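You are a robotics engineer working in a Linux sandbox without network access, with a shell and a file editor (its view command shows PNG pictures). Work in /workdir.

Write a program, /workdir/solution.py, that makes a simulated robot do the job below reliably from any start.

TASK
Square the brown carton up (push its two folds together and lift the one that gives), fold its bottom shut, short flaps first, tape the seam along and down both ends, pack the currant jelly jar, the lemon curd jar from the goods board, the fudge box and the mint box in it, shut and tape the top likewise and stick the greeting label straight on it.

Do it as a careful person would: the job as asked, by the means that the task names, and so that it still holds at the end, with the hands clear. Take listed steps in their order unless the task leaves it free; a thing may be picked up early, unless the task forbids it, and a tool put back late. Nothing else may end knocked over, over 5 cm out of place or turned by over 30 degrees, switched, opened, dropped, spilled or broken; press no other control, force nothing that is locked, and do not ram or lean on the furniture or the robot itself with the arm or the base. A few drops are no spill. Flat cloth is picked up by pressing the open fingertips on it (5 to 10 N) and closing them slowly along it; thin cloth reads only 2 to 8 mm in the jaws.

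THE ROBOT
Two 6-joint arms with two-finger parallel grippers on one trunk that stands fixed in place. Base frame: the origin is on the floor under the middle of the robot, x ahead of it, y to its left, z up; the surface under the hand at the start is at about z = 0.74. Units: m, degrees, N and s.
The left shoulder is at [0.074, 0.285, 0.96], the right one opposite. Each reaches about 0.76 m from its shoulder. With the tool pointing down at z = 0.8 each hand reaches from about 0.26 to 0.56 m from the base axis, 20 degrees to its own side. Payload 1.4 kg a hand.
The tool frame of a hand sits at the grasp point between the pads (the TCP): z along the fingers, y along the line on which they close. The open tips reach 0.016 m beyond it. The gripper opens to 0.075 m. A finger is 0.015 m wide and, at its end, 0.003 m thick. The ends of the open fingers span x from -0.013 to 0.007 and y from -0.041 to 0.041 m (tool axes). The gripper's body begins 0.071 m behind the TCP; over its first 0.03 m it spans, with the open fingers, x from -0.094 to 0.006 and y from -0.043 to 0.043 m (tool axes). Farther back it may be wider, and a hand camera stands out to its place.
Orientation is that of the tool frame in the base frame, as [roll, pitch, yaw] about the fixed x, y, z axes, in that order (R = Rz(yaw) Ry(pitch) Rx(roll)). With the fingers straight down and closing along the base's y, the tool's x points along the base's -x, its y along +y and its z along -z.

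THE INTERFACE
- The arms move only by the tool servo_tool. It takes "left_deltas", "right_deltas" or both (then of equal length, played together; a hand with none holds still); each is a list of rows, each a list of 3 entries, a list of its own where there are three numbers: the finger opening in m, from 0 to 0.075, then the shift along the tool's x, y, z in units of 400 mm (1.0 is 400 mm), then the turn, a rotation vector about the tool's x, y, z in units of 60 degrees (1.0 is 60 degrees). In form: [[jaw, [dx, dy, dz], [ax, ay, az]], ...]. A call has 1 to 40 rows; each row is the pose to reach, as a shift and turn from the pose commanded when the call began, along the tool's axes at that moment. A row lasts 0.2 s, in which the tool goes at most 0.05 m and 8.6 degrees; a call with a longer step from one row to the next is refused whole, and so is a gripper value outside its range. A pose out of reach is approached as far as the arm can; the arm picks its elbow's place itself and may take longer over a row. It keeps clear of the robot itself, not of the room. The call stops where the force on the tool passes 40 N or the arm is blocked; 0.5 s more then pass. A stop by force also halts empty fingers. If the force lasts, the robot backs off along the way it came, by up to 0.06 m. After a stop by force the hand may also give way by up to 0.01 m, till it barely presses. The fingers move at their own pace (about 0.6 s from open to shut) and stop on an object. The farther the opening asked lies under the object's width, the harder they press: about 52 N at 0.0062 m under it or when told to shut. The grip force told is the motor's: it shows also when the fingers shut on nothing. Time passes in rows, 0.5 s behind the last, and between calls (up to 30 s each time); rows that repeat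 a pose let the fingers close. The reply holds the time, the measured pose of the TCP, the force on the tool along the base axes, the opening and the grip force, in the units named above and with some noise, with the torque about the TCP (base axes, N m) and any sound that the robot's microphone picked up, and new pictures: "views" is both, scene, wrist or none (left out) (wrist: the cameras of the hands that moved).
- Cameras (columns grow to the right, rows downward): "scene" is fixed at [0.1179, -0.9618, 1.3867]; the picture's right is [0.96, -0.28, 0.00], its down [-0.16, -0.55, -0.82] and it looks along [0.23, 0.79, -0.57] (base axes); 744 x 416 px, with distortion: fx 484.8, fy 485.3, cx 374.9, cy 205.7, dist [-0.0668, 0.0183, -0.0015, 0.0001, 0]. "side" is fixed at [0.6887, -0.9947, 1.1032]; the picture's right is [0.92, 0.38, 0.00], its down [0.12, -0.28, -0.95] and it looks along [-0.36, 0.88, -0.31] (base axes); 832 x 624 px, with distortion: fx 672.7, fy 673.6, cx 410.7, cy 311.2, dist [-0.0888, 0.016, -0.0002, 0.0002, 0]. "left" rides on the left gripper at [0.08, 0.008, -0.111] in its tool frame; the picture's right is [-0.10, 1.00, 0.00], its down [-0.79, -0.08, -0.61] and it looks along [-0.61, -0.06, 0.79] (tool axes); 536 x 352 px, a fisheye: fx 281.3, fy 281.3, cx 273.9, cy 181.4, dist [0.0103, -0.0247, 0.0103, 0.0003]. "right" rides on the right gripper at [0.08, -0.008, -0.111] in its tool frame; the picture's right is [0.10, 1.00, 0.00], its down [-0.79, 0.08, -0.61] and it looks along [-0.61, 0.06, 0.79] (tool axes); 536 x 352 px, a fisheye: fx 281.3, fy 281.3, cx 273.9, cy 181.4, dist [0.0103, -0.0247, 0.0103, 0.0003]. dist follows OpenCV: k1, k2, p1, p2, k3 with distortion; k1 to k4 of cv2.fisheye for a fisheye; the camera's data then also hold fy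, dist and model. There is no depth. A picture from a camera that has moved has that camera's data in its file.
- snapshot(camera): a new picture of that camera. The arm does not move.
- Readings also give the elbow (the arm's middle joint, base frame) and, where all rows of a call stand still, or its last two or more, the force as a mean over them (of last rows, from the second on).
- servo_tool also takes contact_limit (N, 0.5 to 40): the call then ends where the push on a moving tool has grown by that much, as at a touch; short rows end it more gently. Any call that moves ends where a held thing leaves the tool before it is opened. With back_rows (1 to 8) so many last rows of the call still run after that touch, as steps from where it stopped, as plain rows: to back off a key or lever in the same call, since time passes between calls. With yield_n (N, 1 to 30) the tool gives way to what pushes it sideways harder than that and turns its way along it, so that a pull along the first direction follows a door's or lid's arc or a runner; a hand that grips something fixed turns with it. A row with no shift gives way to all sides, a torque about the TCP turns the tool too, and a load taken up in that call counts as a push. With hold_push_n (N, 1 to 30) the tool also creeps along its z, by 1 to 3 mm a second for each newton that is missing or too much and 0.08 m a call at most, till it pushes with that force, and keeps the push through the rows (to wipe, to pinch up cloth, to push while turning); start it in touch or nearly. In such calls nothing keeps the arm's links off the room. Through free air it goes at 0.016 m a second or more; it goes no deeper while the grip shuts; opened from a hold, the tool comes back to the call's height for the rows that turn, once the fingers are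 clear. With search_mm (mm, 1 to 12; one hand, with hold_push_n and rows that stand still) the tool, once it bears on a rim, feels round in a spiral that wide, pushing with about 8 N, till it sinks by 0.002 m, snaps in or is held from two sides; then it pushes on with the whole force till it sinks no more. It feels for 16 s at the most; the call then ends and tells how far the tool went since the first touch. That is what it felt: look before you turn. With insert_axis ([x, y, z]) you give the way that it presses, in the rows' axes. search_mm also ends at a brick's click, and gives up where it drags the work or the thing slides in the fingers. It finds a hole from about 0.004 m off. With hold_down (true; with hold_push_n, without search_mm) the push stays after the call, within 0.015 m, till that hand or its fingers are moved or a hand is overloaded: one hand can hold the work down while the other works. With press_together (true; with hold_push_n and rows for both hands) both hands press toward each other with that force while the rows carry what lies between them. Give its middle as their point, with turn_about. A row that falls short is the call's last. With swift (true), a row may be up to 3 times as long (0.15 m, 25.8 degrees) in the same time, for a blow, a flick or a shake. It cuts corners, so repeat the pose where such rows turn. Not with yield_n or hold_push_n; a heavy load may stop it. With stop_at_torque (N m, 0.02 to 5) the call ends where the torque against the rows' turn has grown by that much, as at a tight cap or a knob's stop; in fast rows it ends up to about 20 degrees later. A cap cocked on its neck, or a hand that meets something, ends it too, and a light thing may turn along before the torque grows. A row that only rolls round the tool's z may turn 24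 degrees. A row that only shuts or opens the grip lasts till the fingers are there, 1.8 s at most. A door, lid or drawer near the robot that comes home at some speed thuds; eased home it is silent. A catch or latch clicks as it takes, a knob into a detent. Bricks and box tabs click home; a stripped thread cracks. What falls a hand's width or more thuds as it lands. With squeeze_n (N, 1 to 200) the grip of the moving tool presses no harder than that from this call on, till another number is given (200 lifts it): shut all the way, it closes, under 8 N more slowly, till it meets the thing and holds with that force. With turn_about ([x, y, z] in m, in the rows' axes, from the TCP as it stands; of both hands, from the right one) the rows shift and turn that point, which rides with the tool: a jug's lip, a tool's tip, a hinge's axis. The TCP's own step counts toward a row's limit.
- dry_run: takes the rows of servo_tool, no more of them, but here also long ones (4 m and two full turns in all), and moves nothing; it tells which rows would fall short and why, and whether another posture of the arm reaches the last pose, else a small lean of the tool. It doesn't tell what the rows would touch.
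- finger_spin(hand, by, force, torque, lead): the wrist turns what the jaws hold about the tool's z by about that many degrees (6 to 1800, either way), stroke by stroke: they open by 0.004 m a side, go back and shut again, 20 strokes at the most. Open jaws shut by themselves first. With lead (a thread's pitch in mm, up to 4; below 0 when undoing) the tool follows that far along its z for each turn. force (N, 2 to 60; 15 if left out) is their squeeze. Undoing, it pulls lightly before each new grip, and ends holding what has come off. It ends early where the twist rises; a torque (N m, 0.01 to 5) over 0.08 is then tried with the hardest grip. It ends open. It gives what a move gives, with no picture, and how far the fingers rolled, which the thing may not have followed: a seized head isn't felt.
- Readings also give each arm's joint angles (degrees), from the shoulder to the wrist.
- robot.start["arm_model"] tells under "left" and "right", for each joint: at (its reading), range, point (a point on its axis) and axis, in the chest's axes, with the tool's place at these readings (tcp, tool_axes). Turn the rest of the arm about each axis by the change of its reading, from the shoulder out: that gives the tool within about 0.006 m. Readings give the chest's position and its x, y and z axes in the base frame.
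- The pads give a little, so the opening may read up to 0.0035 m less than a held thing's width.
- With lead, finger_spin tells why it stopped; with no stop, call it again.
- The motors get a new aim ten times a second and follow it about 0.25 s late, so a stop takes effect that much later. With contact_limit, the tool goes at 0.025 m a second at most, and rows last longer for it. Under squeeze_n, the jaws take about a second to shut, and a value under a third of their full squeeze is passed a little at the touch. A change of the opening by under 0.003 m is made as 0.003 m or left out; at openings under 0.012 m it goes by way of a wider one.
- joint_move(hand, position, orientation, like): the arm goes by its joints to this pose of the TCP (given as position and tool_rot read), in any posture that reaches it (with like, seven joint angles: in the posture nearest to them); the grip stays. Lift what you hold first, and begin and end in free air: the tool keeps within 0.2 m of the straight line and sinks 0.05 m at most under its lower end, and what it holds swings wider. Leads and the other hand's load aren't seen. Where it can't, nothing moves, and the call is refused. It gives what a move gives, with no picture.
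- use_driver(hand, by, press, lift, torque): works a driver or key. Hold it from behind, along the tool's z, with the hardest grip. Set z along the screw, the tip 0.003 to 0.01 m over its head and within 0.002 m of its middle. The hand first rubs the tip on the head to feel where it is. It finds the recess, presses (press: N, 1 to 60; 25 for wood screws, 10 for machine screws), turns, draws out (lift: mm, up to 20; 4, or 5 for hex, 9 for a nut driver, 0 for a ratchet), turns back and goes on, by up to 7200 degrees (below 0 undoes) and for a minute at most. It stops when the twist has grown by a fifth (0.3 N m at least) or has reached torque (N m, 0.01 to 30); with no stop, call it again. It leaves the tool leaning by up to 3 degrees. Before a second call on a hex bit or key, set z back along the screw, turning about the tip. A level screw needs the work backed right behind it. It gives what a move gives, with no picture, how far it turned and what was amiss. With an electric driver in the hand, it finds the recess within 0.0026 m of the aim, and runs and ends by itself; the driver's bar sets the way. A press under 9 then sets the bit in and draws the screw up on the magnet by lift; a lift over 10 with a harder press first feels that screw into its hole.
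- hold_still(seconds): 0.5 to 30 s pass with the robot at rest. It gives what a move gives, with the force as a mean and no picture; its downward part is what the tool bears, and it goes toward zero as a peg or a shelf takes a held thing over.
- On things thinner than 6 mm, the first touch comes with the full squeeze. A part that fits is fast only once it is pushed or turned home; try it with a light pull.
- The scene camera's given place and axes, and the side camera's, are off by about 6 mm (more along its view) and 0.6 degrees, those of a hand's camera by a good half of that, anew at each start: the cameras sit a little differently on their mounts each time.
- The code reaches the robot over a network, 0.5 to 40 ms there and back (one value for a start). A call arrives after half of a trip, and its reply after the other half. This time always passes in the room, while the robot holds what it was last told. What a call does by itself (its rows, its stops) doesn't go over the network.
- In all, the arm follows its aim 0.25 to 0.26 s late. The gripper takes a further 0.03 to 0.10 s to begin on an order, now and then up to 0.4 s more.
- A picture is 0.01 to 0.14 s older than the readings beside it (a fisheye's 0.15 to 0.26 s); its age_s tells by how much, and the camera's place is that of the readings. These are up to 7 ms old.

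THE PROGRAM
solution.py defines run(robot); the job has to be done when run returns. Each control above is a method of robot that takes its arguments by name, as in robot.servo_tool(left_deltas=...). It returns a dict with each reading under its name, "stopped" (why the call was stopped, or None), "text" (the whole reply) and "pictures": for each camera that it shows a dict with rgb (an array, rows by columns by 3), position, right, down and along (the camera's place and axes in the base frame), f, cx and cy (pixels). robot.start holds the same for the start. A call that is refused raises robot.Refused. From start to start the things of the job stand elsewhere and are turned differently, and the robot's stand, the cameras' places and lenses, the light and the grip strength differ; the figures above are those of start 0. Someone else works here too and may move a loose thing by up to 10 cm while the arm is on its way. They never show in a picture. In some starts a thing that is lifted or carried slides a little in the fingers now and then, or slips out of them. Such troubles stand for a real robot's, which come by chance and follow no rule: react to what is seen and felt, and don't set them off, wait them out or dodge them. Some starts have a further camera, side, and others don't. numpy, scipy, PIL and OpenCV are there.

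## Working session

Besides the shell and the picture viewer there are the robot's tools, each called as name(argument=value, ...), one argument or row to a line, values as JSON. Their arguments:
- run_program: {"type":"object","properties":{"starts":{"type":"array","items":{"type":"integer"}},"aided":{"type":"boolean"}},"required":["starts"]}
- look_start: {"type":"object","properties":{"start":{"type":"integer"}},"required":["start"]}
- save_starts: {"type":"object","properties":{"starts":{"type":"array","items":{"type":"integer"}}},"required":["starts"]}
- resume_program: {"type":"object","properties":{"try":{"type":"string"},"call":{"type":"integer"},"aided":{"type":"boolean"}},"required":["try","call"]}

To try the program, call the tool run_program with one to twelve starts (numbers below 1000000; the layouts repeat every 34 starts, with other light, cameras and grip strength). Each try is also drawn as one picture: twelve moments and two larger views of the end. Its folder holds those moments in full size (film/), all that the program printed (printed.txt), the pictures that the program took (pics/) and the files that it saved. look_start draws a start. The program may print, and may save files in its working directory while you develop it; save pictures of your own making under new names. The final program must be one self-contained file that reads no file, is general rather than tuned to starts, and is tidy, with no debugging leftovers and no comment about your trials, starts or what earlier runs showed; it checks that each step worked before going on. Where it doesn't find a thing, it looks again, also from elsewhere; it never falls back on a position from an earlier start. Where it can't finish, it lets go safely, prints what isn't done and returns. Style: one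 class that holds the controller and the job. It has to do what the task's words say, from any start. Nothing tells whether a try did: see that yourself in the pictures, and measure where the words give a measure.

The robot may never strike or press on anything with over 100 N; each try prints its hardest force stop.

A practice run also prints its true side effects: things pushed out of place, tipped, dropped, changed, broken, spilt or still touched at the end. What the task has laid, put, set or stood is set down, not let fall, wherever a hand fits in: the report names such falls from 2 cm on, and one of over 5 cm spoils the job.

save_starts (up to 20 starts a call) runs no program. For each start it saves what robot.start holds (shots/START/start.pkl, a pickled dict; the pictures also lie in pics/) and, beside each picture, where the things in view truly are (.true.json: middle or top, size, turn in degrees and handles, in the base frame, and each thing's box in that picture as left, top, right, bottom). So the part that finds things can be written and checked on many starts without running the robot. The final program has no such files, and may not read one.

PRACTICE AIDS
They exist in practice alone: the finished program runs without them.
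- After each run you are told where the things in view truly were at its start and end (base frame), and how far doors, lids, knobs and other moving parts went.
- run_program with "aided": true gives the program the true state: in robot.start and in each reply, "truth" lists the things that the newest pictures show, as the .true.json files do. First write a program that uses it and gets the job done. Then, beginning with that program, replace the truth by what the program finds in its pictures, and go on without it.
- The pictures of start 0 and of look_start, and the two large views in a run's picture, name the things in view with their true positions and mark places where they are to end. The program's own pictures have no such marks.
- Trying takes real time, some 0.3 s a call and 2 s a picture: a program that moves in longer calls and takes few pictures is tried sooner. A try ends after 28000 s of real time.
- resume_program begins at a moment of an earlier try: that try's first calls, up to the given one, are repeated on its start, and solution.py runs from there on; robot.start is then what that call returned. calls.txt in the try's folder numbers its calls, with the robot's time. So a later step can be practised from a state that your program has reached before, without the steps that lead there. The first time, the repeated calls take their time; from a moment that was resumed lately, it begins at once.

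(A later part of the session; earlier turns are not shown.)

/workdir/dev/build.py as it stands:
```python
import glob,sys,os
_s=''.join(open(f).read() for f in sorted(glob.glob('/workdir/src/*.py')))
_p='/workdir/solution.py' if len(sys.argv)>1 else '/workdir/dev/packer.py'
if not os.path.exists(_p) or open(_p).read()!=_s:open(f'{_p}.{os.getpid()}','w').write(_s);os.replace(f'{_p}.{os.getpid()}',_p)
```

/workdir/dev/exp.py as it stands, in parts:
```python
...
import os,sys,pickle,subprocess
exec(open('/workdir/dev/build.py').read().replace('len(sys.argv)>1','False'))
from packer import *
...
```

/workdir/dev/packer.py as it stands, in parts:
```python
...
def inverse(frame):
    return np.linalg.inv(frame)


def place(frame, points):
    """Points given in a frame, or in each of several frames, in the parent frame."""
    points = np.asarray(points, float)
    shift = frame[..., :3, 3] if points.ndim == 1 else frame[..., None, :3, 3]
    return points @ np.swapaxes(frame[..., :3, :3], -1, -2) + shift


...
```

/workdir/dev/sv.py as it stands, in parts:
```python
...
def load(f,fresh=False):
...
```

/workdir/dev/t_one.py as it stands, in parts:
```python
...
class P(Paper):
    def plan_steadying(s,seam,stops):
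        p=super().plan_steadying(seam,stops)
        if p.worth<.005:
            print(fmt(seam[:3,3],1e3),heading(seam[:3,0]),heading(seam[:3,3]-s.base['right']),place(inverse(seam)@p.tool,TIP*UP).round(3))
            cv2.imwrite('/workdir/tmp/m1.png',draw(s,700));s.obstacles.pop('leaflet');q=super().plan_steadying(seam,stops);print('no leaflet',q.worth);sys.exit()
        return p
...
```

```bash
cd /workdir; cat src/00_head.py src/20_move.py
```

```text
"""Erect, tape, pack, seal and label a carton with a two-armed robot.

All planning is done in true base coordinates. The joint readings carry constant offsets, which are
measured from overlapping pictures at the outset and are taken out of every reading and command.
"""
import itertools
import re
from types import SimpleNamespace

import cv2
import numpy as np
from scipy import sparse
from scipy.linalg import block_diag
from scipy.optimize import least_squares
from scipy.spatial.transform import Rotation

HANDS = ("left", "right")
SIDE = {"left": -1.0, "right": 1.0}
MATE = {"left": "right", "right": "left"}
TABLE = 0.74
EX, EY, UP = np.eye(3)
DOWN = np.diag([-1.0, 1.0, -1.0])

# The arm: link lengths (m), the forearm's crook, the TCP seen from the wrist's centre, joint ranges.
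UPPER_ARM, FOREARM, WRIST, CROOK = 0.264, 0.2522, 0.074, np.radians(13.76)
SHOULDER_OUT, SHOULDER_Z = 0.02, 0.96
WRIST_TO_TCP = np.array([0.044, 0.0, 0.1662])
JOINT_RANGE = np.radians([[-148, 173], [-88, 118], [2, 175], [-88, 88], [2, 178], [-118, 118]])
WORKING_RANGE = np.radians([[-110, 120], [-88, 118], [30, 175], [-88, 88], [12, 168], [-118, 118]])
JOINT_STIFFNESS = np.array([80.0, 80.0, 80.0, 10.0, 10.0, 10.0])
JOINT_FLEX = np.radians([0.0, 0.04, 0.04, 0.45, 0.9, 0.0])
JOINT_PLAY = np.radians([0.13, 0.04, 0.02, 0.02, 0.04, 0.03])
JOINT_LAG = np.radians([0.17, 0.45, 0.43, 0.33, 0.3, 0.3])
GREATEST_LEAD = np.array([0.082, np.radians(13.3)])
TIP, FINGERTIPS = 0.015, 14
ARM_DOUBT = np.r_[np.radians([1.5, 0.6, 0.6, 3, 3, 4]), [0.01] * 3, [0.015] * 3, [0.003, 0.003, 0.006], [0.005] * 3]
VIEW_DOUBT = np.array([0.0007] * 3 + [0.002] * 3)
OPEN = 0.075

REST = {"left": (-25, 5, 100, 55, 90, 0), "right": (-35, 5, 100, 55, 90, 0)}

# Postures (degrees) high over the table whose pictures overlap and tell the joints' offsets apart.
SURVEY = {
    "left": [(46, 22, 110, 69, 131, 6), (32, 29, 80, 73, 113, -91), (31, 22, 94, 48, 81, -92),
             (40, 10, 133, -16, 111, -95), (26, -20, 97, 74, 123, -64), (-33, 22, 116, 76, 45, -11),
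             (21, 31, 87, 71, 85, 96), (37, -22, 110, 66, 57, 71), (13, 5, 138, -10, 71, 94)],
    "right": [(-35, 13, 128, 6, 47, 68), (-11, 33, 94, 68, 46, 89), (-15, 33, 82, 70, 101, 87),
              (-21, 25, 107, 76, 50, -22), (58, -32, 107, 76, 89, 91), (-19, -24, 103, 73, 120, -70),
              (-2, 12, 134, -11, 133, -76), (21, 7, 126, 12, 131, -91), (16, 33, 75, 70, 115, -84)],
}


class Unfinished(Exception):
    """A step did not work and cannot be mended."""


def unit(v):
    v = np.asarray(v, float)
    return v / np.linalg.norm(v, axis=-1, keepdims=True)


def rotation(vector):
    return Rotation.from_rotvec(np.asarray(vector, float)).as_matrix()


def rotvec(matrix):
    return Rotation.from_matrix(matrix).as_rotvec()


def spin(axis, degrees):
    """Rotation about coordinate axis 0, 1 or 2; degrees may be an array."""
    a = np.radians(degrees)
    out = np.zeros(np.shape(a) + (3, 3))
    i, j = (axis + 1) % 3, (axis + 2) % 3
    out[..., axis, axis] = 1
    out[..., i, i] = out[..., j, j] = np.cos(a)
    out[..., j, i] = np.sin(a)
    out[..., i, j] = -np.sin(a)
    return out


def pose(position=(0, 0, 0), matrix=np.eye(3)):
    position, matrix = np.asarray(position, float), np.asarray(matrix, float)
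    out = np.zeros(np.broadcast_shapes(position.shape[:-1], matrix.shape[:-2]) + (4, 4))
    out[..., :3, :3], out[..., :3, 3], out[..., 3, 3] = matrix, position, 1
    return out


def inverse(frame):
    return np.linalg.inv(frame)


def place(frame, points):
    """Points given in a frame, or in each of several frames, in the parent frame."""
    points = np.asarray(points, float)
    shift = frame[..., :3, 3] if points.ndim == 1 else frame[..., None, :3, 3]
    return points @ np.swapaxes(frame[..., :3, :3], -1, -2) + shift


def shifted(frame, by):
    out = np.array(frame)
    out[..., :3, 3] += by
    return out


def backed(tool, by):
    """Tool poses drawn back along their fingers."""
    return shifted(tool, -by * tool[..., :3, 2])


def blend(a, b, t):
    turn = rotation(rotvec(b[:3, :3] @ a[:3, :3].T) * t)
    return pose(a[:3, 3] + (b[:3, 3] - a[:3, 3]) * t, turn @ a[:3, :3])


def aim(z, x):
    """Tool axes with the fingers along z and the flat side as near to x as that allows."""
    z = unit(z)
    y = unit(np.cross(z, x))
    return np.stack([np.cross(y, z), y, np.broadcast_to(z, y.shape)], -1)


def attitude(yaw=0.0, pitch=0.0, roll=0.0, lean=0.0):
    """Tool axes: fingers down, pitched toward the heading yaw, leaned sideways, rolled about themselves."""
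    return spin(2, yaw) @ spin(1, -np.asarray(pitch)) @ spin(0, lean) @ DOWN @ spin(2, roll)


def tip_at(point, axes):
    """Tool pose that has the fingertips at a point."""
    return pose(np.asarray(point, float) - TIP * axes[..., 2], axes)


def heading(v):
    return np.degrees(np.arctan2(v[1], v[0]))


def wrap(degrees, period=360.0):
    return (degrees + period / 2) % period - period / 2


def options(*values):
    """All combinations of some values, one array for each."""
    return np.array(np.meshgrid(*values, indexing="ij"), float).reshape(len(values), -1)


def lattice(*values):
    return options(*values).T


def block(frame, size, rounding=0.0, seamless=()):
    """A box about a frame, its upright edges rounded; at its seamless ends (1, -1 along z) no edge shows."""
    return SimpleNamespace(frame=frame, half=np.asarray(size, float) / 2, rounding=rounding, seamless=seamless)


def brick(centre, size):
    return block(pose(centre), size)


def disc(centre, diameter, height):
    return block(pose(centre), [diameter, diameter, height], diameter / 2)


STANCES = attitude(*options(np.arange(-180, 180, 15), np.arange(5, 66, 10), np.arange(-180, 180, 30)))

# A colour has a hue where its tones, less those of the table's wood, give over 1 with these weights.
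HUES = {"red": (3.3, 0, 0), "yellow": (0, -2.5, 0), "green": (-2.5, -1.5, 0), "blue": (-0.8, 1.6, 0),
        "white": (0, 1.5, 3)}
JAR = [disc([0, 0, 0.035], 0.0515, 0.0705), disc([0, 0, 0.071], 0.044, 0.002)]
BOX = [brick([0, 0, 0.021], [0.05, 0.07, 0.042]), brick([0, 0, 0.0418], [0.042, 0.034, 0.0006])]
BOARD = 0.008
ROLLER, ROLLER_RADIUS = np.array([0.1055, -0.06, 0.029]), 0.013
GUN_BALLS = np.array([(0.028 * np.cos(a), 0.028 * np.sin(a), 0.029, 0.03) for a in np.radians(np.arange(0, 360, 60))]
                     + [(0.065, -0.035, 0.029, 0.03), (0.1055, -0.06, 0.042, 0.015), (0.1055, -0.06, 0.016, 0.015)]
                     + [(x, -0.025, 0.029, 0.02) for x in (-0.12, -0.15, -0.175)])

# Each thing's parts about the middle of its foot, points of a telling hue, and the turn that leaves it alike.
SHAPES = {
    "tape gun": ([disc([0, 0, 0.029], 0.108, 0.048), disc([0, 0, 0.029], 0.074, 0.051),
                  disc(ROLLER, 0.026, 0.052), brick([-0.124, -0.025, 0.029], [0.127, 0.021, 0.031])],
                 [("red", (0.022, 0, 0.055)), ("red", (-0.022, 0, 0.055)), ("red", (-0.125, -0.025, 0.04))], 360),
    "label": ([brick([0, 0, 0.0745], [0.114, 0.076, 0.001])],
              [("red", (0.047, 0.031, 0.075)), ("white", (0.028, 0, 0.075)), ("white", (-0.032, 0, 0.075))], 180),
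    "fudge box": (BOX, [("green", (0, 0.026, 0.04)), ("green", (0, -0.026, 0.04))], 180),
    "mint box": (BOX, [("blue", (0, 0.026, 0.04)), ("blue", (0, -0.026, 0.04))], 180),
    "currant jelly jar": (JAR, [("red", (0, 0, 0.02))], 0),
    "lemon curd jar": (JAR, [("yellow", (0, 0, 0.025))], 0),
    "goods board": ([brick([0, 0, BOARD / 2], [0.18, 0.18, BOARD])], [], 90),
}
GOODS = ("currant jelly jar", "lemon curd jar", "fudge box", "mint box")

# The hand just fits into the carton, upright and with its camera outside. For each of the goods: the hand's place in the
# carton's frame, its camera's heading, its lean, and how far off the middle it holds the thing.
SLOTS = dict(zip(GOODS, [(-0.071, 0.001, 177, 0, 0), (-0.01, 0.041, 107, 0, 0),
                         (0.076, -0.027, 0, -17, 0.015), (0.068, 0.023, 0, 14, 0.006)]))

# The carton's frame: x along the seam toward the right wall, y toward the front wall, z toward the top.
LENGTH, WIDTH, HEIGHT, CARD, FLAP = 0.21, 0.15, 0.101, 0.0035, 0.076
HINGE = {"left": 0.047, "right": 0.047, "front": 0.0515, "back": 0.0515}
OPPOSITE = {"left": "right", "right": "left", "front": "back", "back": "front"}
ENDS = {"bottom": -1, "top": 1}
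FLAT, SPRUNG, RELAXED, SHUT = 88.0, 15.0, 7.0, 0.0528
GRIPPED, SETTING_TIME = 55, 15
SURE = 0.45
HOLDING, STEADYING = 8.5, 12.0
SEAM_END, END_WALL, FIRST_LEAN, LAST_LEAN = 0.097, LENGTH / 2 + CARD + ROLLER_RADIUS, 15, 50
TAIL = (-0.012, -0.031, -0.048)

# Where, with either end up, and at what heading of the seam both arms reach the carton best and keep apart.
WORK_PLACE, WORK_HEADING = {"bottom": (0.43, -0.145), "top": (0.445, -0.195)}, {"bottom": 138, "top": 131}


class CartonPacker:
    """The controller and the job."""

    def __init__(self, robot):
        self.robot = robot
        self.reply = robot.start
        self.base = {h: np.array([0.06, -0.3 * SIDE[h], 0.0]) for h in HANDS}
        self.offset = {h: np.zeros(6) for h in HANDS}
        self.stand = {h: np.eye(4) for h in HANDS}
        self.load = {h: None for h in HANDS}
        self.sense = {h: np.zeros(6) for h in HANDS}
        self.push = {h: np.zeros(3) for h in HANDS}
        self.bearing = {h: TIP * UP for h in HANDS}
        self.sent = {h: self.read_pose(h) for h in HANDS}
        self.goal = {h: self.joints(h) for h in HANDS}
        self.trim = {h: np.zeros(6) for h in HANDS}
        self.jaw = {h: OPEN for h in HANDS}
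        self.sounds = []
        self.mount = {}
        self.fixed = {}
        self.wood = {}
        self.at = {}
        self.packed = ()
        self.tacked = ()
        self.strips = ()
        self.taped = ()
        self.fallen = None
        self.gun_home = None
        self.shear = FLAT
        self.bends = {key: 0.0 for key in itertools.product(ENDS, HINGE)}
        self.obstacles = {
            "table": block(pose([0.6, 0, TABLE - 0.1]), [0.9, 2.0, 0.2]),
            "plate": block(pose([0.04, 0, 0.851]), [0.264, 1.0, 0.076]),
            "left shoulder": block(pose(self.base["left"] + 0.92 * UP), [0.15, 0.15, 0.16], 0.075),
            "right shoulder": block(pose(self.base["right"] + 0.92 * UP), [0.15, 0.15, 0.16], 0.075),
            "mast": block(pose([0.0, 0, 1.3]), [0.07, 0.07, 0.9], 0.035),
        }

    # ------------------------------------------------------------------ motion

    def command(self, hand, q):
        """The pose to send so that the soft arm comes to rest at the true joint angles q."""
        lead = self.burden(hand, q) / JOINT_STIFFNESS
        strain = np.linalg.norm((self.jacobian(hand, q) @ lead).reshape(2, 3), axis=1) / GREATEST_LEAD
        q = (q - self.offset[hand] - self.give(hand, q) + self.trim[hand] + JOINT_LAG * self.sense[hand]
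             + lead / max(1, *strain))
        q = np.clip(q, JOINT_RANGE[:, 0] + 0.01, JOINT_RANGE[:, 1] - 0.01)
        return inverse(self.stand[hand]) @ self.forward(hand, q)

    def play(self, paths, hold=0, push=None, **options):
        """Run joint paths of equal length, a row for each entry; False if the robot stopped short.

        push gives for each hand the force (N) that it is to exert by the end, or a list of forces along the way.
        """
        rows = {}
        for hand, path in paths.items():
            rows[hand], last = [], self.goal[hand]
            forces = np.vstack([self.push[hand], (push or {}).get(hand, self.push[hand])])
            for k, q in enumerate(list(path) + [path[-1]] * hold):
                at = (len(forces) - 1) * (k + 1) / len(path)
                self.push[hand] = np.array([np.interp(at, np.arange(len(forces)), part) for part in forces.T])
                self.sense[hand] = np.clip(self.sense[hand] + (q - last) / JOINT_LAG, -1, 1)
                rows[hand].append(self.command(hand, q))
                last = q
        if not self.send(rows, **options):
            return False
        for hand, path in paths.items():
            self.goal[hand] = path[-1]
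        return True

    def send(self, rows, last_jaw=None, **options):
        """Run rows of commanded poses; with last_jaw the fingers change their opening only at the end."""
        rows = self.thinned(rows)
        count = len(next(iter(rows.values())))
        size = -(-count // -(-count // 40))
        for first in range(0, count, size):
            deltas = {}
            for hand, poses in rows.items():
                local = inverse(self.sent[hand]) @ np.array(poses[first:first + size])
                deltas[hand + "_deltas"] = []
                for k, step in enumerate(local, first):
                    if last_jaw is not None and k >= count - 3:
                        self.jaw[hand] = last_jaw
                    turn = np.degrees(rotvec(step[:3, :3]))
                    deltas[hand + "_deltas"].append([float(self.jaw[hand]), (step[:3, 3] / 0.4).tolist(), (turn / 60).tolist()])
            self.reply = self.robot.servo_tool(**deltas, **options)
            for line in re.findall("heard: (.*)", self.reply["text"]):
                self.sounds += re.findall("[a-z]+", line)
            for hand in (h for h in HANDS if self.load[h] is not None):
                if (self.width(hand) < 0.6 * self.load[hand].width - 0.0005
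                        or f"({hand} hand): the held thing left" in str(self.reply["stopped"])):
                    self.lose(hand)
            if self.reply["stopped"] or "out of reach" in self.reply["text"]:
                self.resync(HANDS if self.reply["stopped"] else rows)
                return False
            for hand in rows:
                self.sent[hand] = rows[hand][first:first + size][-1]
        return True

    def lose(self, hand):
        """A thing has slipped out of a hand: it is to be looked for below."""
        load, self.load[hand] = self.load[hand], None
        frame = self.tool(hand) @ load.frame
        self.resync(HANDS)
        if load.name == "carton":
            frame = self.resting(frame)
        else:
            raised = load.name in GOODS and (self.is_over(frame, "goods board") or self.is_over(frame, "carton"))
            frame = pose(np.r_[frame[:2, 3], TABLE + BOARD * raised], spin(2, heading(frame[:3, 0])))
        self.fallen = load.name, hand
        self.note(load.name, frame)
        raise Unfinished(f"the {load.name} has slipped out of the {hand} hand")

    def thinned(self, rows):
        """The same rows with more put in wherever a step is longer than the robot takes."""
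        out = {hand: [] for hand in rows}
        last = {hand: self.sent[hand] for hand in rows}
        for step in zip(*rows.values()):
            step = dict(zip(rows, step))
            count = max(self.row_count(last[hand], step[hand], 0.245, 42) for hand in rows)
            for hand in rows:
                out[hand] += [blend(last[hand], step[hand], (i + 1) / count) for i in range(count)]
            last = step
        return out

    @staticmethod
    def row_count(a, b, speed, turn_speed):
        shift = np.linalg.norm(b[:3, 3] - a[:3, 3]) / speed
        turn = np.degrees(np.linalg.norm(rotvec(b[:3, :3] @ a[:3, :3].T))) / turn_speed
        return max(1, int(np.ceil(max(shift, turn) / 0.2 - 1e-6)))

    def resync(self, hands):
        """After a stop the robot's aim is unknown: set it anew where the arms have come to rest."""
        for hand in hands:
            self.push[hand], self.trim[hand], self.sense[hand] = np.zeros(3), np.zeros(6), np.zeros(6)
            self.goal[hand] = self.joints(hand)
            anew = self.sent[hand] = self.command(hand, self.goal[hand])
            angles = Rotation.from_matrix(anew[:3, :3]).as_euler("xyz", degrees=True)
            try:
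                self.reply = self.robot.joint_move(hand=hand, position=anew[:3, 3].tolist(), orientation=angles.tolist(),
                                                   like=list(self.reply[hand + "_joint angles"]))
            except self.robot.Refused:
                self.sent[hand] = self.read_pose(hand)

    def line(self, left=None, right=None, speed=0.1, turn_speed=35, **options):
        """Move through tool poses in straight pieces; given both, the hands keep in step."""
        stops = {h: np.reshape(p, (-1, 4, 4)) for h, p in zip(HANDS, (left, right)) if p is not None}
        paths, last = {h: [] for h in stops}, {h: self.aimed(h) for h in stops}
        for step in zip(*stops.values()):
            step = dict(zip(stops, step))
            count = max(self.row_count(last[h], step[h], speed, turn_speed) for h in stops)
            for h in stops:
                q, margin = self.solve(h, np.array([blend(last[h], step[h], (i + 1) / count) for i in range(count)]))
                if margin.min() < -6:
                    raise Unfinished(f"a place is out of the {h} arm's reach")
                paths[h] += list(q)
            last = step
        return self.play(paths, **options)

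    @staticmethod
    def feasible(plan, what):
        if plan.worth < -0.05:
            raise Unfinished(f"the arms cannot {what}")
        return plan

    def sweep(self, corners, speed=0.22, **options):
        """Move one or both arms through joint-space corners."""
        paths = {}
        for hand, points in corners.items():
            q = np.vstack([np.linspace(a, b, 30)[1:] for a, b in zip(points, points[1:])])
            q = np.vstack([points[0], q])
            tools = self.forward(hand, q)
            shift = np.linalg.norm(np.diff(tools[:, :3, 3], axis=0), axis=1) / speed
            turn = np.linalg.norm(rotvec(tools[1:, :3, :3] @ np.swapaxes(tools[:-1, :3, :3], 1, 2)), axis=1) / 0.68
            paths[hand] = (q, np.r_[0, np.cumsum(np.maximum(shift, turn) + 1e-9)])
        count = int(max(clock[-1] for _, clock in paths.values()) / 0.2) + 1
        return self.play({hand: np.array([np.interp(np.linspace(0, clock[-1], count + 1)[1:], clock, q[:, j])
                                          for j in range(6)]).T for hand, (q, clock) in paths.items()}, **options)

    def go(self, hand, tool, jaw=None, speed=0.22, hold=0, **options):
        """Bring a hand to a pose by a way that keeps clear of all obstacles."""
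        target, margin = self.solve(hand, tool)
        if margin < -2:
            raise Unfinished(f"a place is out of the {hand} arm's reach")
        widest = self.jaw[hand] if jaw is None else max(jaw, self.jaw[hand])
        corners = self.route(hand, target, jaw=widest, **options)
        self.trim[hand] = np.zeros(6)
        if not self.sweep({hand: corners}, speed, hold=2 if jaw not in (None, self.jaw[hand]) else hold, last_jaw=jaw):
            raise Unfinished(f"the {hand} arm was stopped on its way")

    def settle(self, *hands, within=0.002, tries=2):
        """Shake the joints' friction out of free hands until they stand where they were asked to."""
        for attempt in range(tries):
            off = [h for h in hands if np.linalg.norm(self.miss(h)) > within]
            if not off:
                return
            rows = {}
            for hand in off:
                self.trim[hand] += 0.6 * (self.goal[hand] - self.joints(hand)) * (attempt > 0)
                way = np.where(self.sense[hand] < 0, -1, 1)
                self.sense[hand] = np.zeros(6)
                rows[hand] = [self.command(hand, self.goal[hand] - size * way * JOINT_LAG)
                              for size in (2.3, -2.3, 1.8, -1.5, 1.2, -1.0, 0)]
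            self.send(rows)

    def lean(self, rows=4, **push):
        """Let standing hands exert forces."""
        return self.play({hand: [self.goal[hand]] * rows for hand in push}, push=push)

    def miss(self, hand):
        """How far the point that bears on the work stands from where it was asked to."""
        return place(self.tool(hand), self.bearing[hand]) - place(self.aimed(hand), self.bearing[hand])

    def grip(self, hand, jaw, rows=4, **options):
        self.jaw[hand] = jaw
        self.play({hand: [self.goal[hand]]}, hold=rows - 1, **options)
        return self.width(hand)

    def rest(self, *hands):
        """Take hands out of the way, high on their own sides."""
        for hand in hands:
            self.go(hand, self.forward(hand, np.radians(REST[hand])))

    def make_way(self, hand, tools):
        """Send the other arm to rest if it stands near poses that this one is to take."""
        if self.apart(hand, *self.arm_balls(hand, self.solve(hand, tools)[0])).min() < 0.06:
            self.rest(MATE[hand])

    def point(self, hand, local=TIP * UP):
        """Where a point of the tool is now."""
        return place(self.tool(hand), local)
```

```bash
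cd /workdir; cat src/30_cam.py src/50_fit.py; cat > tmp/g1.py <<'E'
import sys;sys.path.insert(0,'/workdir/dev')
from exp import *
import glob
ims=[]
for n in (86,88,90,95,107,109,111,114,127):
    d=pickle.load(open(f'runs/083_start36/gauge{n}.pkl','rb'));V=d['V']
    if n==86:print(V.__dict__.keys())
    im=np.ascontiguousarray(V.rgb[...,::-1]) if hasattr(V,'rgb') else None
    cv2.putText(im,str(n),(5,20),0,.7,(255,255,255),2);ims.append(im)
cv2.imwrite('tmp/m1.png',np.vstack([np.hstack(ims[i:i+3]) for i in (0,3,6)]))
E
python3 tmp/g1.py
```

```text
    # ------------------------------------------------------------------ cameras

    def view(self, name, picture):
        """A picture with its lens and its true pose as far as that is known."""
        axes = np.array([picture["right"], picture["down"], picture["along"]]).T
        given = pose(picture["position"], Rotation.from_matrix(axes).as_matrix())
        view = SimpleNamespace(
            name=name, rgb=picture["rgb"], mask=None, fields={}, fisheye=picture.get("model") == "fisheye",
            focal=np.array([picture["f"], picture.get("fy", picture["f"])]),
            centre=np.array([picture["cx"], picture["cy"]]), lens=np.array(picture.get("dist", [0] * 5), float),
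            read={h: self.joints(h) - self.offset[h] for h in HANDS}, jaw={h: self.width(h) for h in HANDS})
        if name in HANDS:
            self.mount.setdefault(name, inverse(self.read_pose(name)) @ given)
        else:
            self.fixed.setdefault(name, given)
        return self.located(view)

    def located(self, view):
        name = view.name
        if name in HANDS:
            view.frame = self.forward(name, view.read[name] + self.offset[name]) @ self.mount[name]
        else:
            view.frame = self.fixed[name]
        return view

    def snap(self, name):
        return self.view(name, self.robot.snapshot(camera=name)["pictures"][name])

    @staticmethod
    def project(view, points):
        """Pixels of base-frame points."""
        p = (np.asarray(points, float) - view.frame[:3, 3]) @ view.frame[:3, :3]
        k = view.lens
        if view.fisheye:
            r = np.hypot(p[..., 0], p[..., 1]) + 1e-12
            t = np.minimum(np.arctan2(r, p[..., 2]), 1.5)
            xy = p[..., :2] * (t * np.polyval([k[3], k[2], k[1], k[0], 1], t * t) / r)[..., None]
        else:
            x, y = np.moveaxis(p[..., :2] / np.maximum(p[..., 2:], 1e-3), -1, 0)
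            r2 = np.minimum(x * x + y * y, 2)
            gain = np.polyval([k[4], k[1], k[0], 1], r2)
            xy = np.stack([x * gain + 2 * k[2] * x * y + k[3] * (r2 + 2 * x * x),
                           y * gain + k[2] * (r2 + 2 * y * y) + 2 * k[3] * x * y], -1)
        return xy * view.focal + view.centre

    @staticmethod
    def rays(view, pixels):
        """Base-frame directions of pixels."""
        matrix = np.array([[view.focal[0], 0, view.centre[0]], [0, view.focal[1], view.centre[1]], [0, 0, 1]])
        undistort = cv2.fisheye.undistortPoints if view.fisheye else cv2.undistortPoints
        xy = undistort(np.asarray(pixels, float).reshape(-1, 1, 2), matrix, view.lens).reshape(-1, 2)
        return unit(np.c_[xy, np.ones(len(xy))]) @ view.frame[:3, :3].T

    def on_level(self, view, pixels, z):
        """Where the rays of pixels meet the level z."""
        rays = self.rays(view, pixels)
        return view.frame[:3, 3] + rays * ((z - view.frame[2, 3]) / np.minimum(rays[:, 2], -1e-3))[:, None]

    def unhidden(self, view):
        """Mask of the pixels that show neither the robot's arms nor the lens's dark corners."""
        mask = np.ones(view.rgb.shape[:2], np.uint8)
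        for hand in HANDS:
            load, self.load[hand] = self.load[hand], None
            centres, radii = self.arm_balls(hand, view.read[hand] + self.offset[hand], view.jaw[hand])
            self.load[hand] = load
            away = centres - view.frame[:3, 3]
            far = np.linalg.norm(away, axis=1)
            seen = (away @ view.frame[:3, 2] > 0.25 * far) & (far > 0.075)
            grow = 0.004 if hand == view.name else 0.012
            for (u, v), r in zip(self.project(view, centres[seen]), (1.25 * radii[seen] + grow) / far[seen]):
                cv2.circle(mask, (int(u), int(v)), int(r * view.focal[0]), 0, -1)
        if view.fisheye:
            v, u = np.indices(mask.shape)
            mask[np.hypot(u - view.centre[0], v - view.centre[1]) > 1.03 * view.focal[0]] = 0
        return mask

    def resample(self, view, points, image=None):
        """The picture's values at a grid of base-frame points, and where these are in plain view."""
        if view.mask is None:
            view.mask = self.unhidden(view)
        uv = self.project(view, points).astype(np.float32)
        ahead = (points - view.frame[:3, 3]) @ view.frame[:3, 2] > 0.01
        values = cv2.remap(view.rgb if image is None else image, uv[..., 0], uv[..., 1], cv2.INTER_LINEAR,
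                           borderMode=cv2.BORDER_REPLICATE)
        return values, (cv2.remap(view.mask, uv[..., 0], uv[..., 1], cv2.INTER_NEAREST) > 0) & ahead

    @staticmethod
    def grid(frame, x_range, y_range, step):
        """Points of a frame's xy plane; rows run along its x, columns along its y."""
        x, y = np.meshgrid(np.arange(*x_range, step), np.arange(*y_range, step), indexing="ij")
        return place(frame, np.stack([x, y, 0 * x], -1))


    # ------------------------------------------------------------------ matching shapes to pictures

    @staticmethod
    def tones(rgb):
        """Redness, blueness and lightness of colours, on a log scale."""
        return np.log(rgb.astype(np.float32) + 10) @ np.float32([[1, 0, 0], [-1, -1, 1], [0, 1, 0]])

    def slopes(self, rgb):
        """Colour gradients as complex numbers (down the rows + i along them), in units of the picture's grain."""
        tones = cv2.GaussianBlur(self.tones(rgb) * np.float32([1.5, 1.5, 1]), (0, 0), 0.9)
        slopes = cv2.Sobel(tones, -1, 0, 1) + np.complex64(1j) * cv2.Sobel(tones, -1, 1, 0)
        return slopes / (2 * np.median(np.linalg.norm(slopes[::3, ::3], axis=-1)) + 0.004)

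    @staticmethod
    def edge_field(slopes, floor=1.0):
        """Strength and doubled direction of the edges, much the same for faint and for strong ones."""
        field = (slopes ** 2).sum(-1) / (cv2.GaussianBlur((np.abs(slopes) ** 2).sum(-1), (0, 0), 2.5) + floor)
        field = np.dstack([field.real, field.imag]).astype(np.float32)
        return field - cv2.GaussianBlur(field, (0, 0), 8)

    @staticmethod
    def outline(parts, spacing=0.006):
        """Points and directions along the edges of boxes and the upper rims of round parts."""
        points, ways = [], []
        for part in parts:
            half = part.half
            if part.rounding:
                axes = spin(2, np.linspace(0, 360, int(9 * half[0] / spacing) + 6, endpoint=False))
                lines = [(axes @ (half * [1, 0, 1]), axes[..., 1])]
            else:
                lines = []
                for axis, signs in itertools.product(np.flatnonzero(half > 0.005), [(1, 1), (1, -1), (-1, 1), (-1, -1)]):
                    count, way = int(2 * half[axis] / spacing), np.eye(3)[axis]
                    along = ((np.arange(count) + 0.5) * 2 / count - 1)[:, None] * way
                    if axis or signs[1] not in part.seamless:
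                        lines.append((half * (np.insert(signs, axis, 0) + along), np.tile(way, (count, 1))))
            points += [place(part.frame, line) for line, _ in lines]
            ways += [way @ part.frame[:3, :3].T for _, way in lines]
        return np.vstack(points), np.vstack(ways)

    @staticmethod
    def in_sight(eye, points, solids):
        """Which points have no solid between them and the eye."""
        free = np.ones(len(points), bool)
        for solid in solids:
            start = (points - solid.frame[:3, 3]) @ solid.frame[:3, :3]
            way = (eye - points) @ solid.frame[:3, :3] + 1e-12
            half = solid.half - 0.0002 - np.array([0.3, 0.3, 0]) * solid.rounding
            times = np.array([(-half - start) / way, (half - start) / way])
            enter, leave = times.min(0).max(1), times.max(0).min(1)
            free &= (enter > leave) | (leave < 0) | (enter > 1)
        return free

    def sighted(self, view, points, ways, solids):
        """Which edge points a picture shows, and the doubled direction across each edge there."""
        uv = self.project(view, points)
        along = (self.project(view, points + 0.001 * ways) - uv) @ [1j, 1]
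        seen = self.resample(view, points[None])[1][0] & self.in_sight(view.frame[:3, 3], points, solids)
        seen &= np.abs(along) * np.linalg.norm(points - view.frame[:3, 3], axis=1) > 0.0003 * view.focal[0]
        across = -(along[seen] / np.abs(along[seen])) ** 2
        return seen, np.c_[across.real, across.imag]

    def support(self, view, points, across, blur=0.0):
        """How well edge points [option, point] lie on a picture's edges, blurred by so many metres."""
        if not view.fields:
            view.fields[0] = self.edge_field(self.slopes(view.rgb))
        width = round(blur * view.focal[0] / np.linalg.norm(points[0].mean(0) - view.frame[:3, 3]))
        if width not in view.fields:
            view.fields[width] = cv2.GaussianBlur(view.fields[0], (0, 0), width) * np.hypot(1, width / 1.3)
        values, seen = self.resample(view, points, view.fields[width])
        return (values * across).sum(-1) * seen

    def occluders(self, name):
        return [box for key, box in self.obstacles.items() if not key.startswith((name, "table", "leaflet"))]

    def match(self, views, name, parts, frame, reach=0.012, turn=6.0, finest=0.0015, plane=np.eye(3)):
        """Slide and turn a shape in a plane until its edges lie on the pictures': its frame and how well it fits."""
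        steps = np.array(list(itertools.product(range(-3, 4), range(-3, 4), range(-3, 4) if turn else [0]))) / 3
        while True:
            local, ways = self.outline(parts, 0.006 if reach < 0.006 else 0.012)
            frames = pose(frame[:3, 3] + steps * [reach, reach, 0] @ plane.T,
                          plane @ spin(2, steps[:, 2] * turn) @ plane.T @ frame[:3, :3])
            solids = self.posed(parts, frame) + self.occluders(name)
            total, count = np.zeros(len(steps)), 0
            for view in views:
                seen, across = self.sighted(view, place(frame, local), ways @ frame[:3, :3].T, solids)
                if seen.any():
                    total += self.support(view, place(frames, local[seen]), across, reach / 4).sum(1)
                    count += seen.sum()
            frame = frames[np.argmax(total - 1e-6 * np.abs(steps).sum(1))]
            if reach < finest:
                return frame, total.max() / (count + 0.1 * len(local))
            reach, turn = reach / 2.5, turn / 2.5

    @staticmethod
    def posed(parts, frame):
        return [block(frame @ part.frame, 2 * part.half, part.rounding, part.seamless) for part in parts]

    def level_field(self, views, points):
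        """The edges that all pictures agree on at a level grid of points."""
        total, weights = 0, 0.5
        for view in views:
            rgb, seen = self.resample(view, points)
            steep = unit(view.frame[:3, 3] - points)[..., 2]
            weight = cv2.erode(np.float32(seen * np.clip(3 * steep - 1, 0, 1)), np.ones((5, 5)))[..., None]
            if weight.any():
                tones = cv2.GaussianBlur(self.tones(rgb) * np.float32([1.5, 1.5, 1]), (0, 0), 0.7)
                slopes = cv2.Sobel(tones, -1, 0, 1) + np.complex64(1j) * cv2.Sobel(tones, -1, 1, 0)
                total = total + weight * slopes / np.hypot(np.linalg.norm(slopes, axis=-1, keepdims=True), 0.15)
                weights = weights + weight
        return self.edge_field(total / weights + np.zeros(points.shape), 0.03)

    def likely_places(self, views, parts, frame, reach, turns):
        """Frames within reach of a given one at which a shape's top outline is seen, the likeliest first."""
        points, ways = self.outline(self.posed(parts, frame), 0.002)
        top = (points[:, 2] > points[:, 2].max() - 0.013) & (np.abs(ways[:, 2]) < 0.2)
        top &= self.in_sight(frame[:3, 3] + 50 * UP, points, self.posed(parts, frame))
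        level, points, ways = points[top, 2].mean(), (points[top] - frame[:3, 3]) @ [1, 1j, 0], ways[top] @ [1, 1j, 0]
        step = max(0.002, np.abs(points).max() / 65)
        half = int(np.abs(points).max() / step) + 3
        far = np.broadcast_to(reach, 2) + half * step
        grid = self.grid(pose(np.r_[frame[:2, 3], level]), (-far[0], far[0]), (-far[1], far[1]), step)
        field = cv2.GaussianBlur(self.level_field(views, grid), (0, 0), 0.8)
        angles = np.arange(-turns, turns + 0.01, 2.5 * np.degrees(1 / half))
        scores = []
        for turn in np.exp(1j * np.radians(angles)):
            at, across = points * turn / step + half * (1 + 1j), -(ways * turn) ** 2 / len(points)
            pattern = np.zeros((2 * half + 1, 2 * half + 1, 2), np.float32)
            np.add.at(pattern, (np.rint(at.real).astype(int), np.rint(at.imag).astype(int)), np.c_[across.real, across.imag])
            scores.append(cv2.matchTemplate(field, pattern, cv2.TM_CCORR))
        best, which = np.max(scores, 0), np.argmax(scores, 0)
        peaks = sorted(zip(*np.nonzero(best >= cv2.dilate(best, np.ones((9, 9))))), key=lambda at: -best[at])[:25]
        return [(pose(np.r_[grid[i + half, j + half, :2], frame[2, 3]], spin(2, angles[which[i, j]]) @ frame[:3, :3]),
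                 best[i, j]) for i, j in peaks]

    def hue_share(self, views, frame, hues):
        """For those in view of some points (in a frame) that should each have a hue: the share of pictures that agree."""
        shares = []
        for hue, point in hues:
            points, agree = self.grid(pose(place(frame, point)), (-0.005, 0.006), (-0.005, 0.006), 0.005), [[0] * 3]
            for view in views:
                rgb, seen = self.resample(view, points)
                agree.append((self.tones(rgb[seen]) - self.wood[view.name]) @ HUES[hue] > 1)
            shares += [np.concatenate(agree).mean()] * (sum(map(len, agree)) > 3)
        return shares or [0.0 if hues else 1.0]
dict_keys(['name', 'rgb', 'mask', 'fields', 'fisheye', 'focal', 'centre', 'lens', 'read', 'jaw', 'frame'])
```

View /workdir/tmp/m1.png

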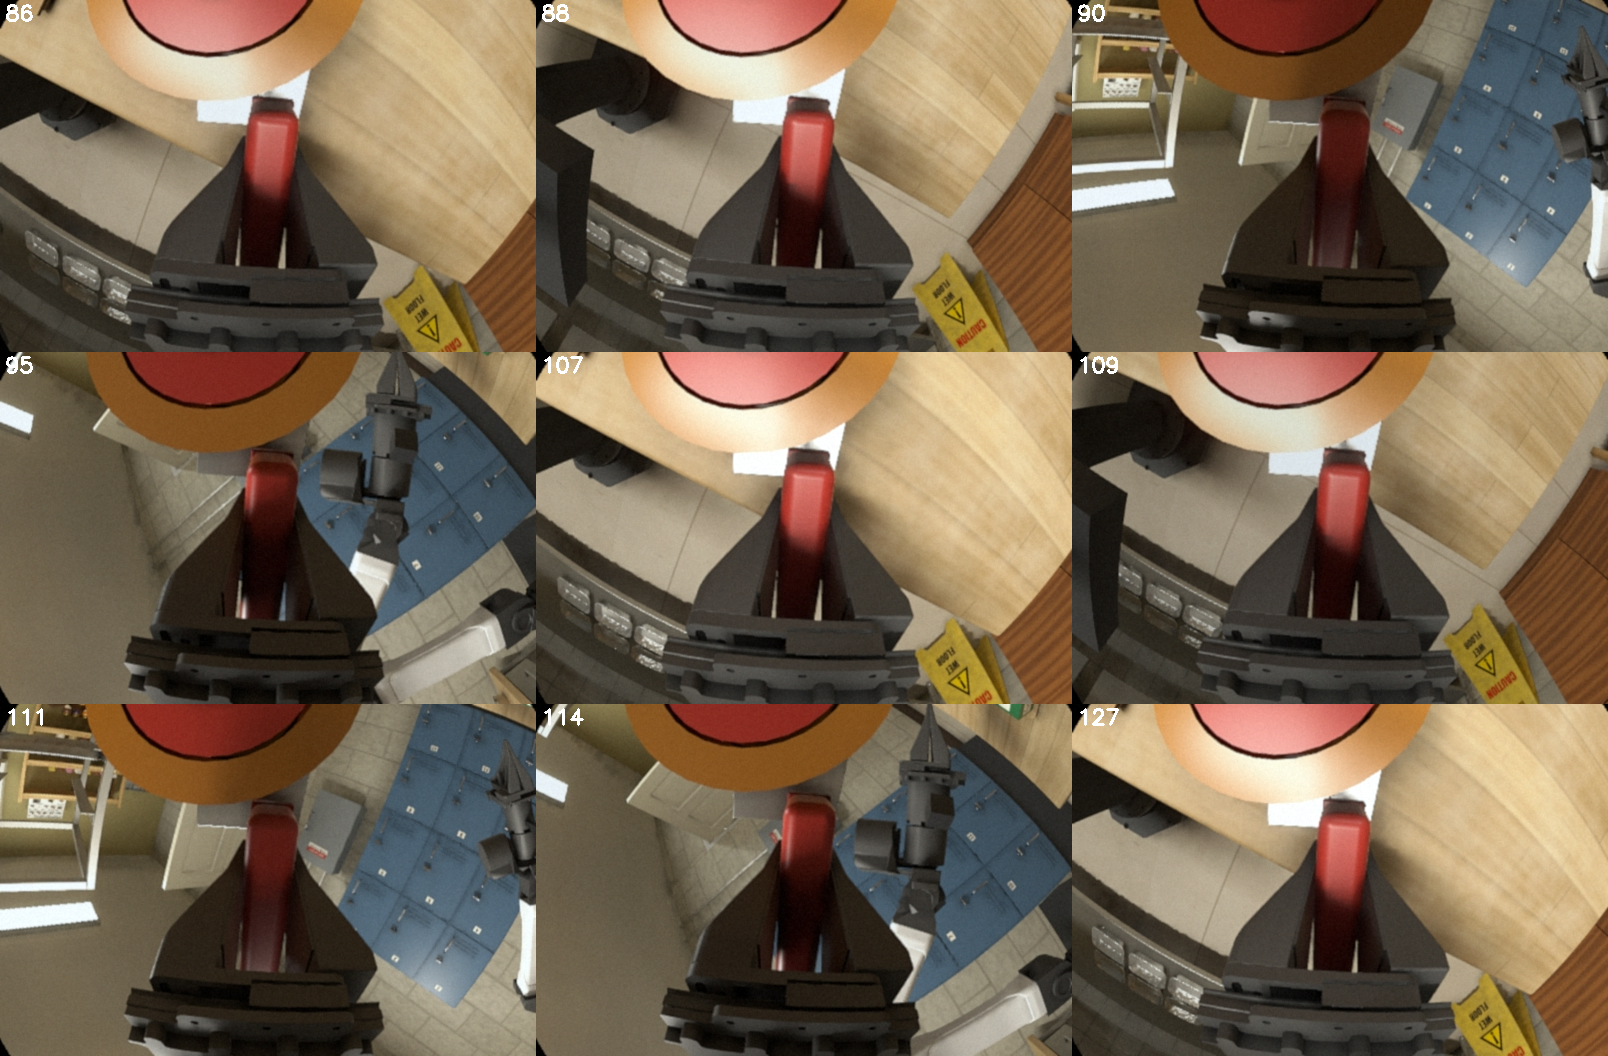

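```bash
cd /workdir; cat > tmp/g2.py <<'E'
import sys;sys.path.insert(0,'/workdir/dev')
from exp import *
import glob
f=lambda v:'['+' '.join(f'{x:4.0f}' for x in np.ravel(v)*1e3)+']'
for st in (36,39,42,43):
    ns=sorted(int(p.split('gauge')[1][:-4]) for p in glob.glob(f'runs/083_start{st}/gauge*.pkl'))
    print(st);row=[]
    A0=None
    for n in ns:
        d=pickle.load(open(f'runs/083_start{st}/gauge{n}.pkl','rb'));t=d['t']
        table=abs(place(d['tool']@d['A'],[0,0,0])[2]-.74)<.012 and (d['tool']@d['A'])[2,2]>.9
        if table:
            A0=d['A'];print(' '.join(row));row=[]
        W=inverse(d['tool']@A0)
        c=place(W,t['centre'])-[-.0333,-.007,.029];h=place(W,t['handles'][0])
        row.append(f"{n:3d}{f(c)}{np.degrees((h[2]-.029-c[2])/.093):5.1f}")
    print(' '.join(row))
print(t)
E
python3 tmp/g2.py
```

```text
36

 46[   2   -3    2] -0.6  48[   1   -4    0]  0.4  50[  -2    7   -1]  0.3  54[  -0    5   -2]  0.6
 67[   3   -4    2] -0.7  69[   2   -4    0]  0.0  71[  -2    6   -3]  1.1  74[   1    5   -2]  0.3
 86[   1   -4    1] -0.4  88[   0   -4   -0]  0.1  90[  -3    7   -3]  1.0  95[  -2    5   -4]  1.1
107[   1   -4    1] -0.7 109[  -1   -4    0] -0.6 111[  -3    7   -3]  0.4 114[   5    4   -4]  0.8
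127[   2   -3    2] -0.6 129[   0   -4    2] -0.5 131[  -1    8   -1] -0.0 134[   0    5   -2] -0.1
147[   1   -4    1] -0.6 149[   0   -5   -1]  0.4 151[  -3    7   -3]  0.8 154[  -1    4   -4]  1.1
167[  -0   -3    1] -0.6 169[  -0   -4   -0] -0.3 171[  -3    8   -2]  0.4 174[   2    4   -3]  0.8
39

 49[  -1   -2    3] -0.7  51[  -1   -2    1] -0.4  53[  -5    4   -1]  0.1  56[  -3   -0   -1]  0.1
 69[  -2   -2    2] -0.6  71[  -3   -2    0] -0.1  73[  -5    3   -4]  3.4  76[  -3   -0   -4]  2.7
 89[  -1   -2    2] -0.9  91[  -3   -3    1]  0.1  93[  -5    3   -1]  0.1  97[   2   -0   -1]  0.1
110[  -3   -2    2] -0.8 112[  -4   -3    1] -0.6 114[  -5    3   -1]  0.2 117[  -3    0   -1] -0.4
131[  -1   -2    3] -0.6 133[  -1   -3    2] -0.1 135[  -3    3   -6]  4.8 138[  -1    0   -5]  4.9
150[  -3   -2    1] -0.7 152[  -3   -3    1] -0.5 154[  -6    2   -3]  0.4 157[  -4   -0   -2] -0.2
42

 45[   1   -3    0] -0.6  47[  -0   -5   -2] -0.3  49[  -4    5   -4]  0.9  52[  -2   -1   -4]  0.3
 64[   1   -3    2] -0.5  66[   1   -4   -4]  3.8  68[  -5    6  -10]  9.1  72[   3   -1   -8]  7.4
 88[   2   -3    1] -0.7  90[   1   -4   -1]  0.3  92[  -3    5   -4]  0.6  95[  -1    0   -3]  0.3
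108[   1   -2    1] -0.5 110[  -0   -4   -1] -0.1 112[  -5    5   -3]  0.6 116[   1   -1   -4]  0.6
129[   1   -3    3] -0.4 131[  -0   -4    1]  0.2 133[  -5    4   -2]  0.3 136[  -2    1   -1]  0.2
150[   1   -3    0] -0.5 152[  -1   -5   -1] -0.3 154[  -4    5   -4]  0.6 157[  -2   -1   -4]  0.3
43

 47[   5    0    3] -0.9  49[   4   -0    2] -0.7  51[  -0    4   -9]  2.8  54[  -0    2   -8]  2.7
 69[   5   -0    2] -0.5  71[   4   -1    1] -0.4  73[  -5    5   -7]  0.6  76[  -4    3   -6]  1.1
 92[   4   -0    1] -0.6  94[   5    0   -1] -0.4  96[  -6    4   -9]  0.6  99[  -4    3   -8]  0.7
114[   4   -0    3] -0.7 116[   3   -0    2]  0.1 118[  -6    5   -6]  0.6 122[  -6    3   -6]  0.6
138[   4   -0    1] -0.6 140[   3   -0    0] -0.4 142[  -5    5   -8]  0.5 145[  -4    3   -7]  0.2
157[   5   -0    1] -0.5
173[   4   -1    3] -0.6 175[   3   -2    2] -0.2 177[  -5    5   -7]  1.5 180[  -5    3   -6]  1.5
{'name': 'red tape gun', 'centre': [0.318, -0.043, 1.096], 'size': [0.307, 0.125, 0.058], 'yaw': -42.0, 'tilt': 91, 'foot_top_z': [0.943, 1.248], 'handles': [[0.26, 0.009, 1.149]]}
```

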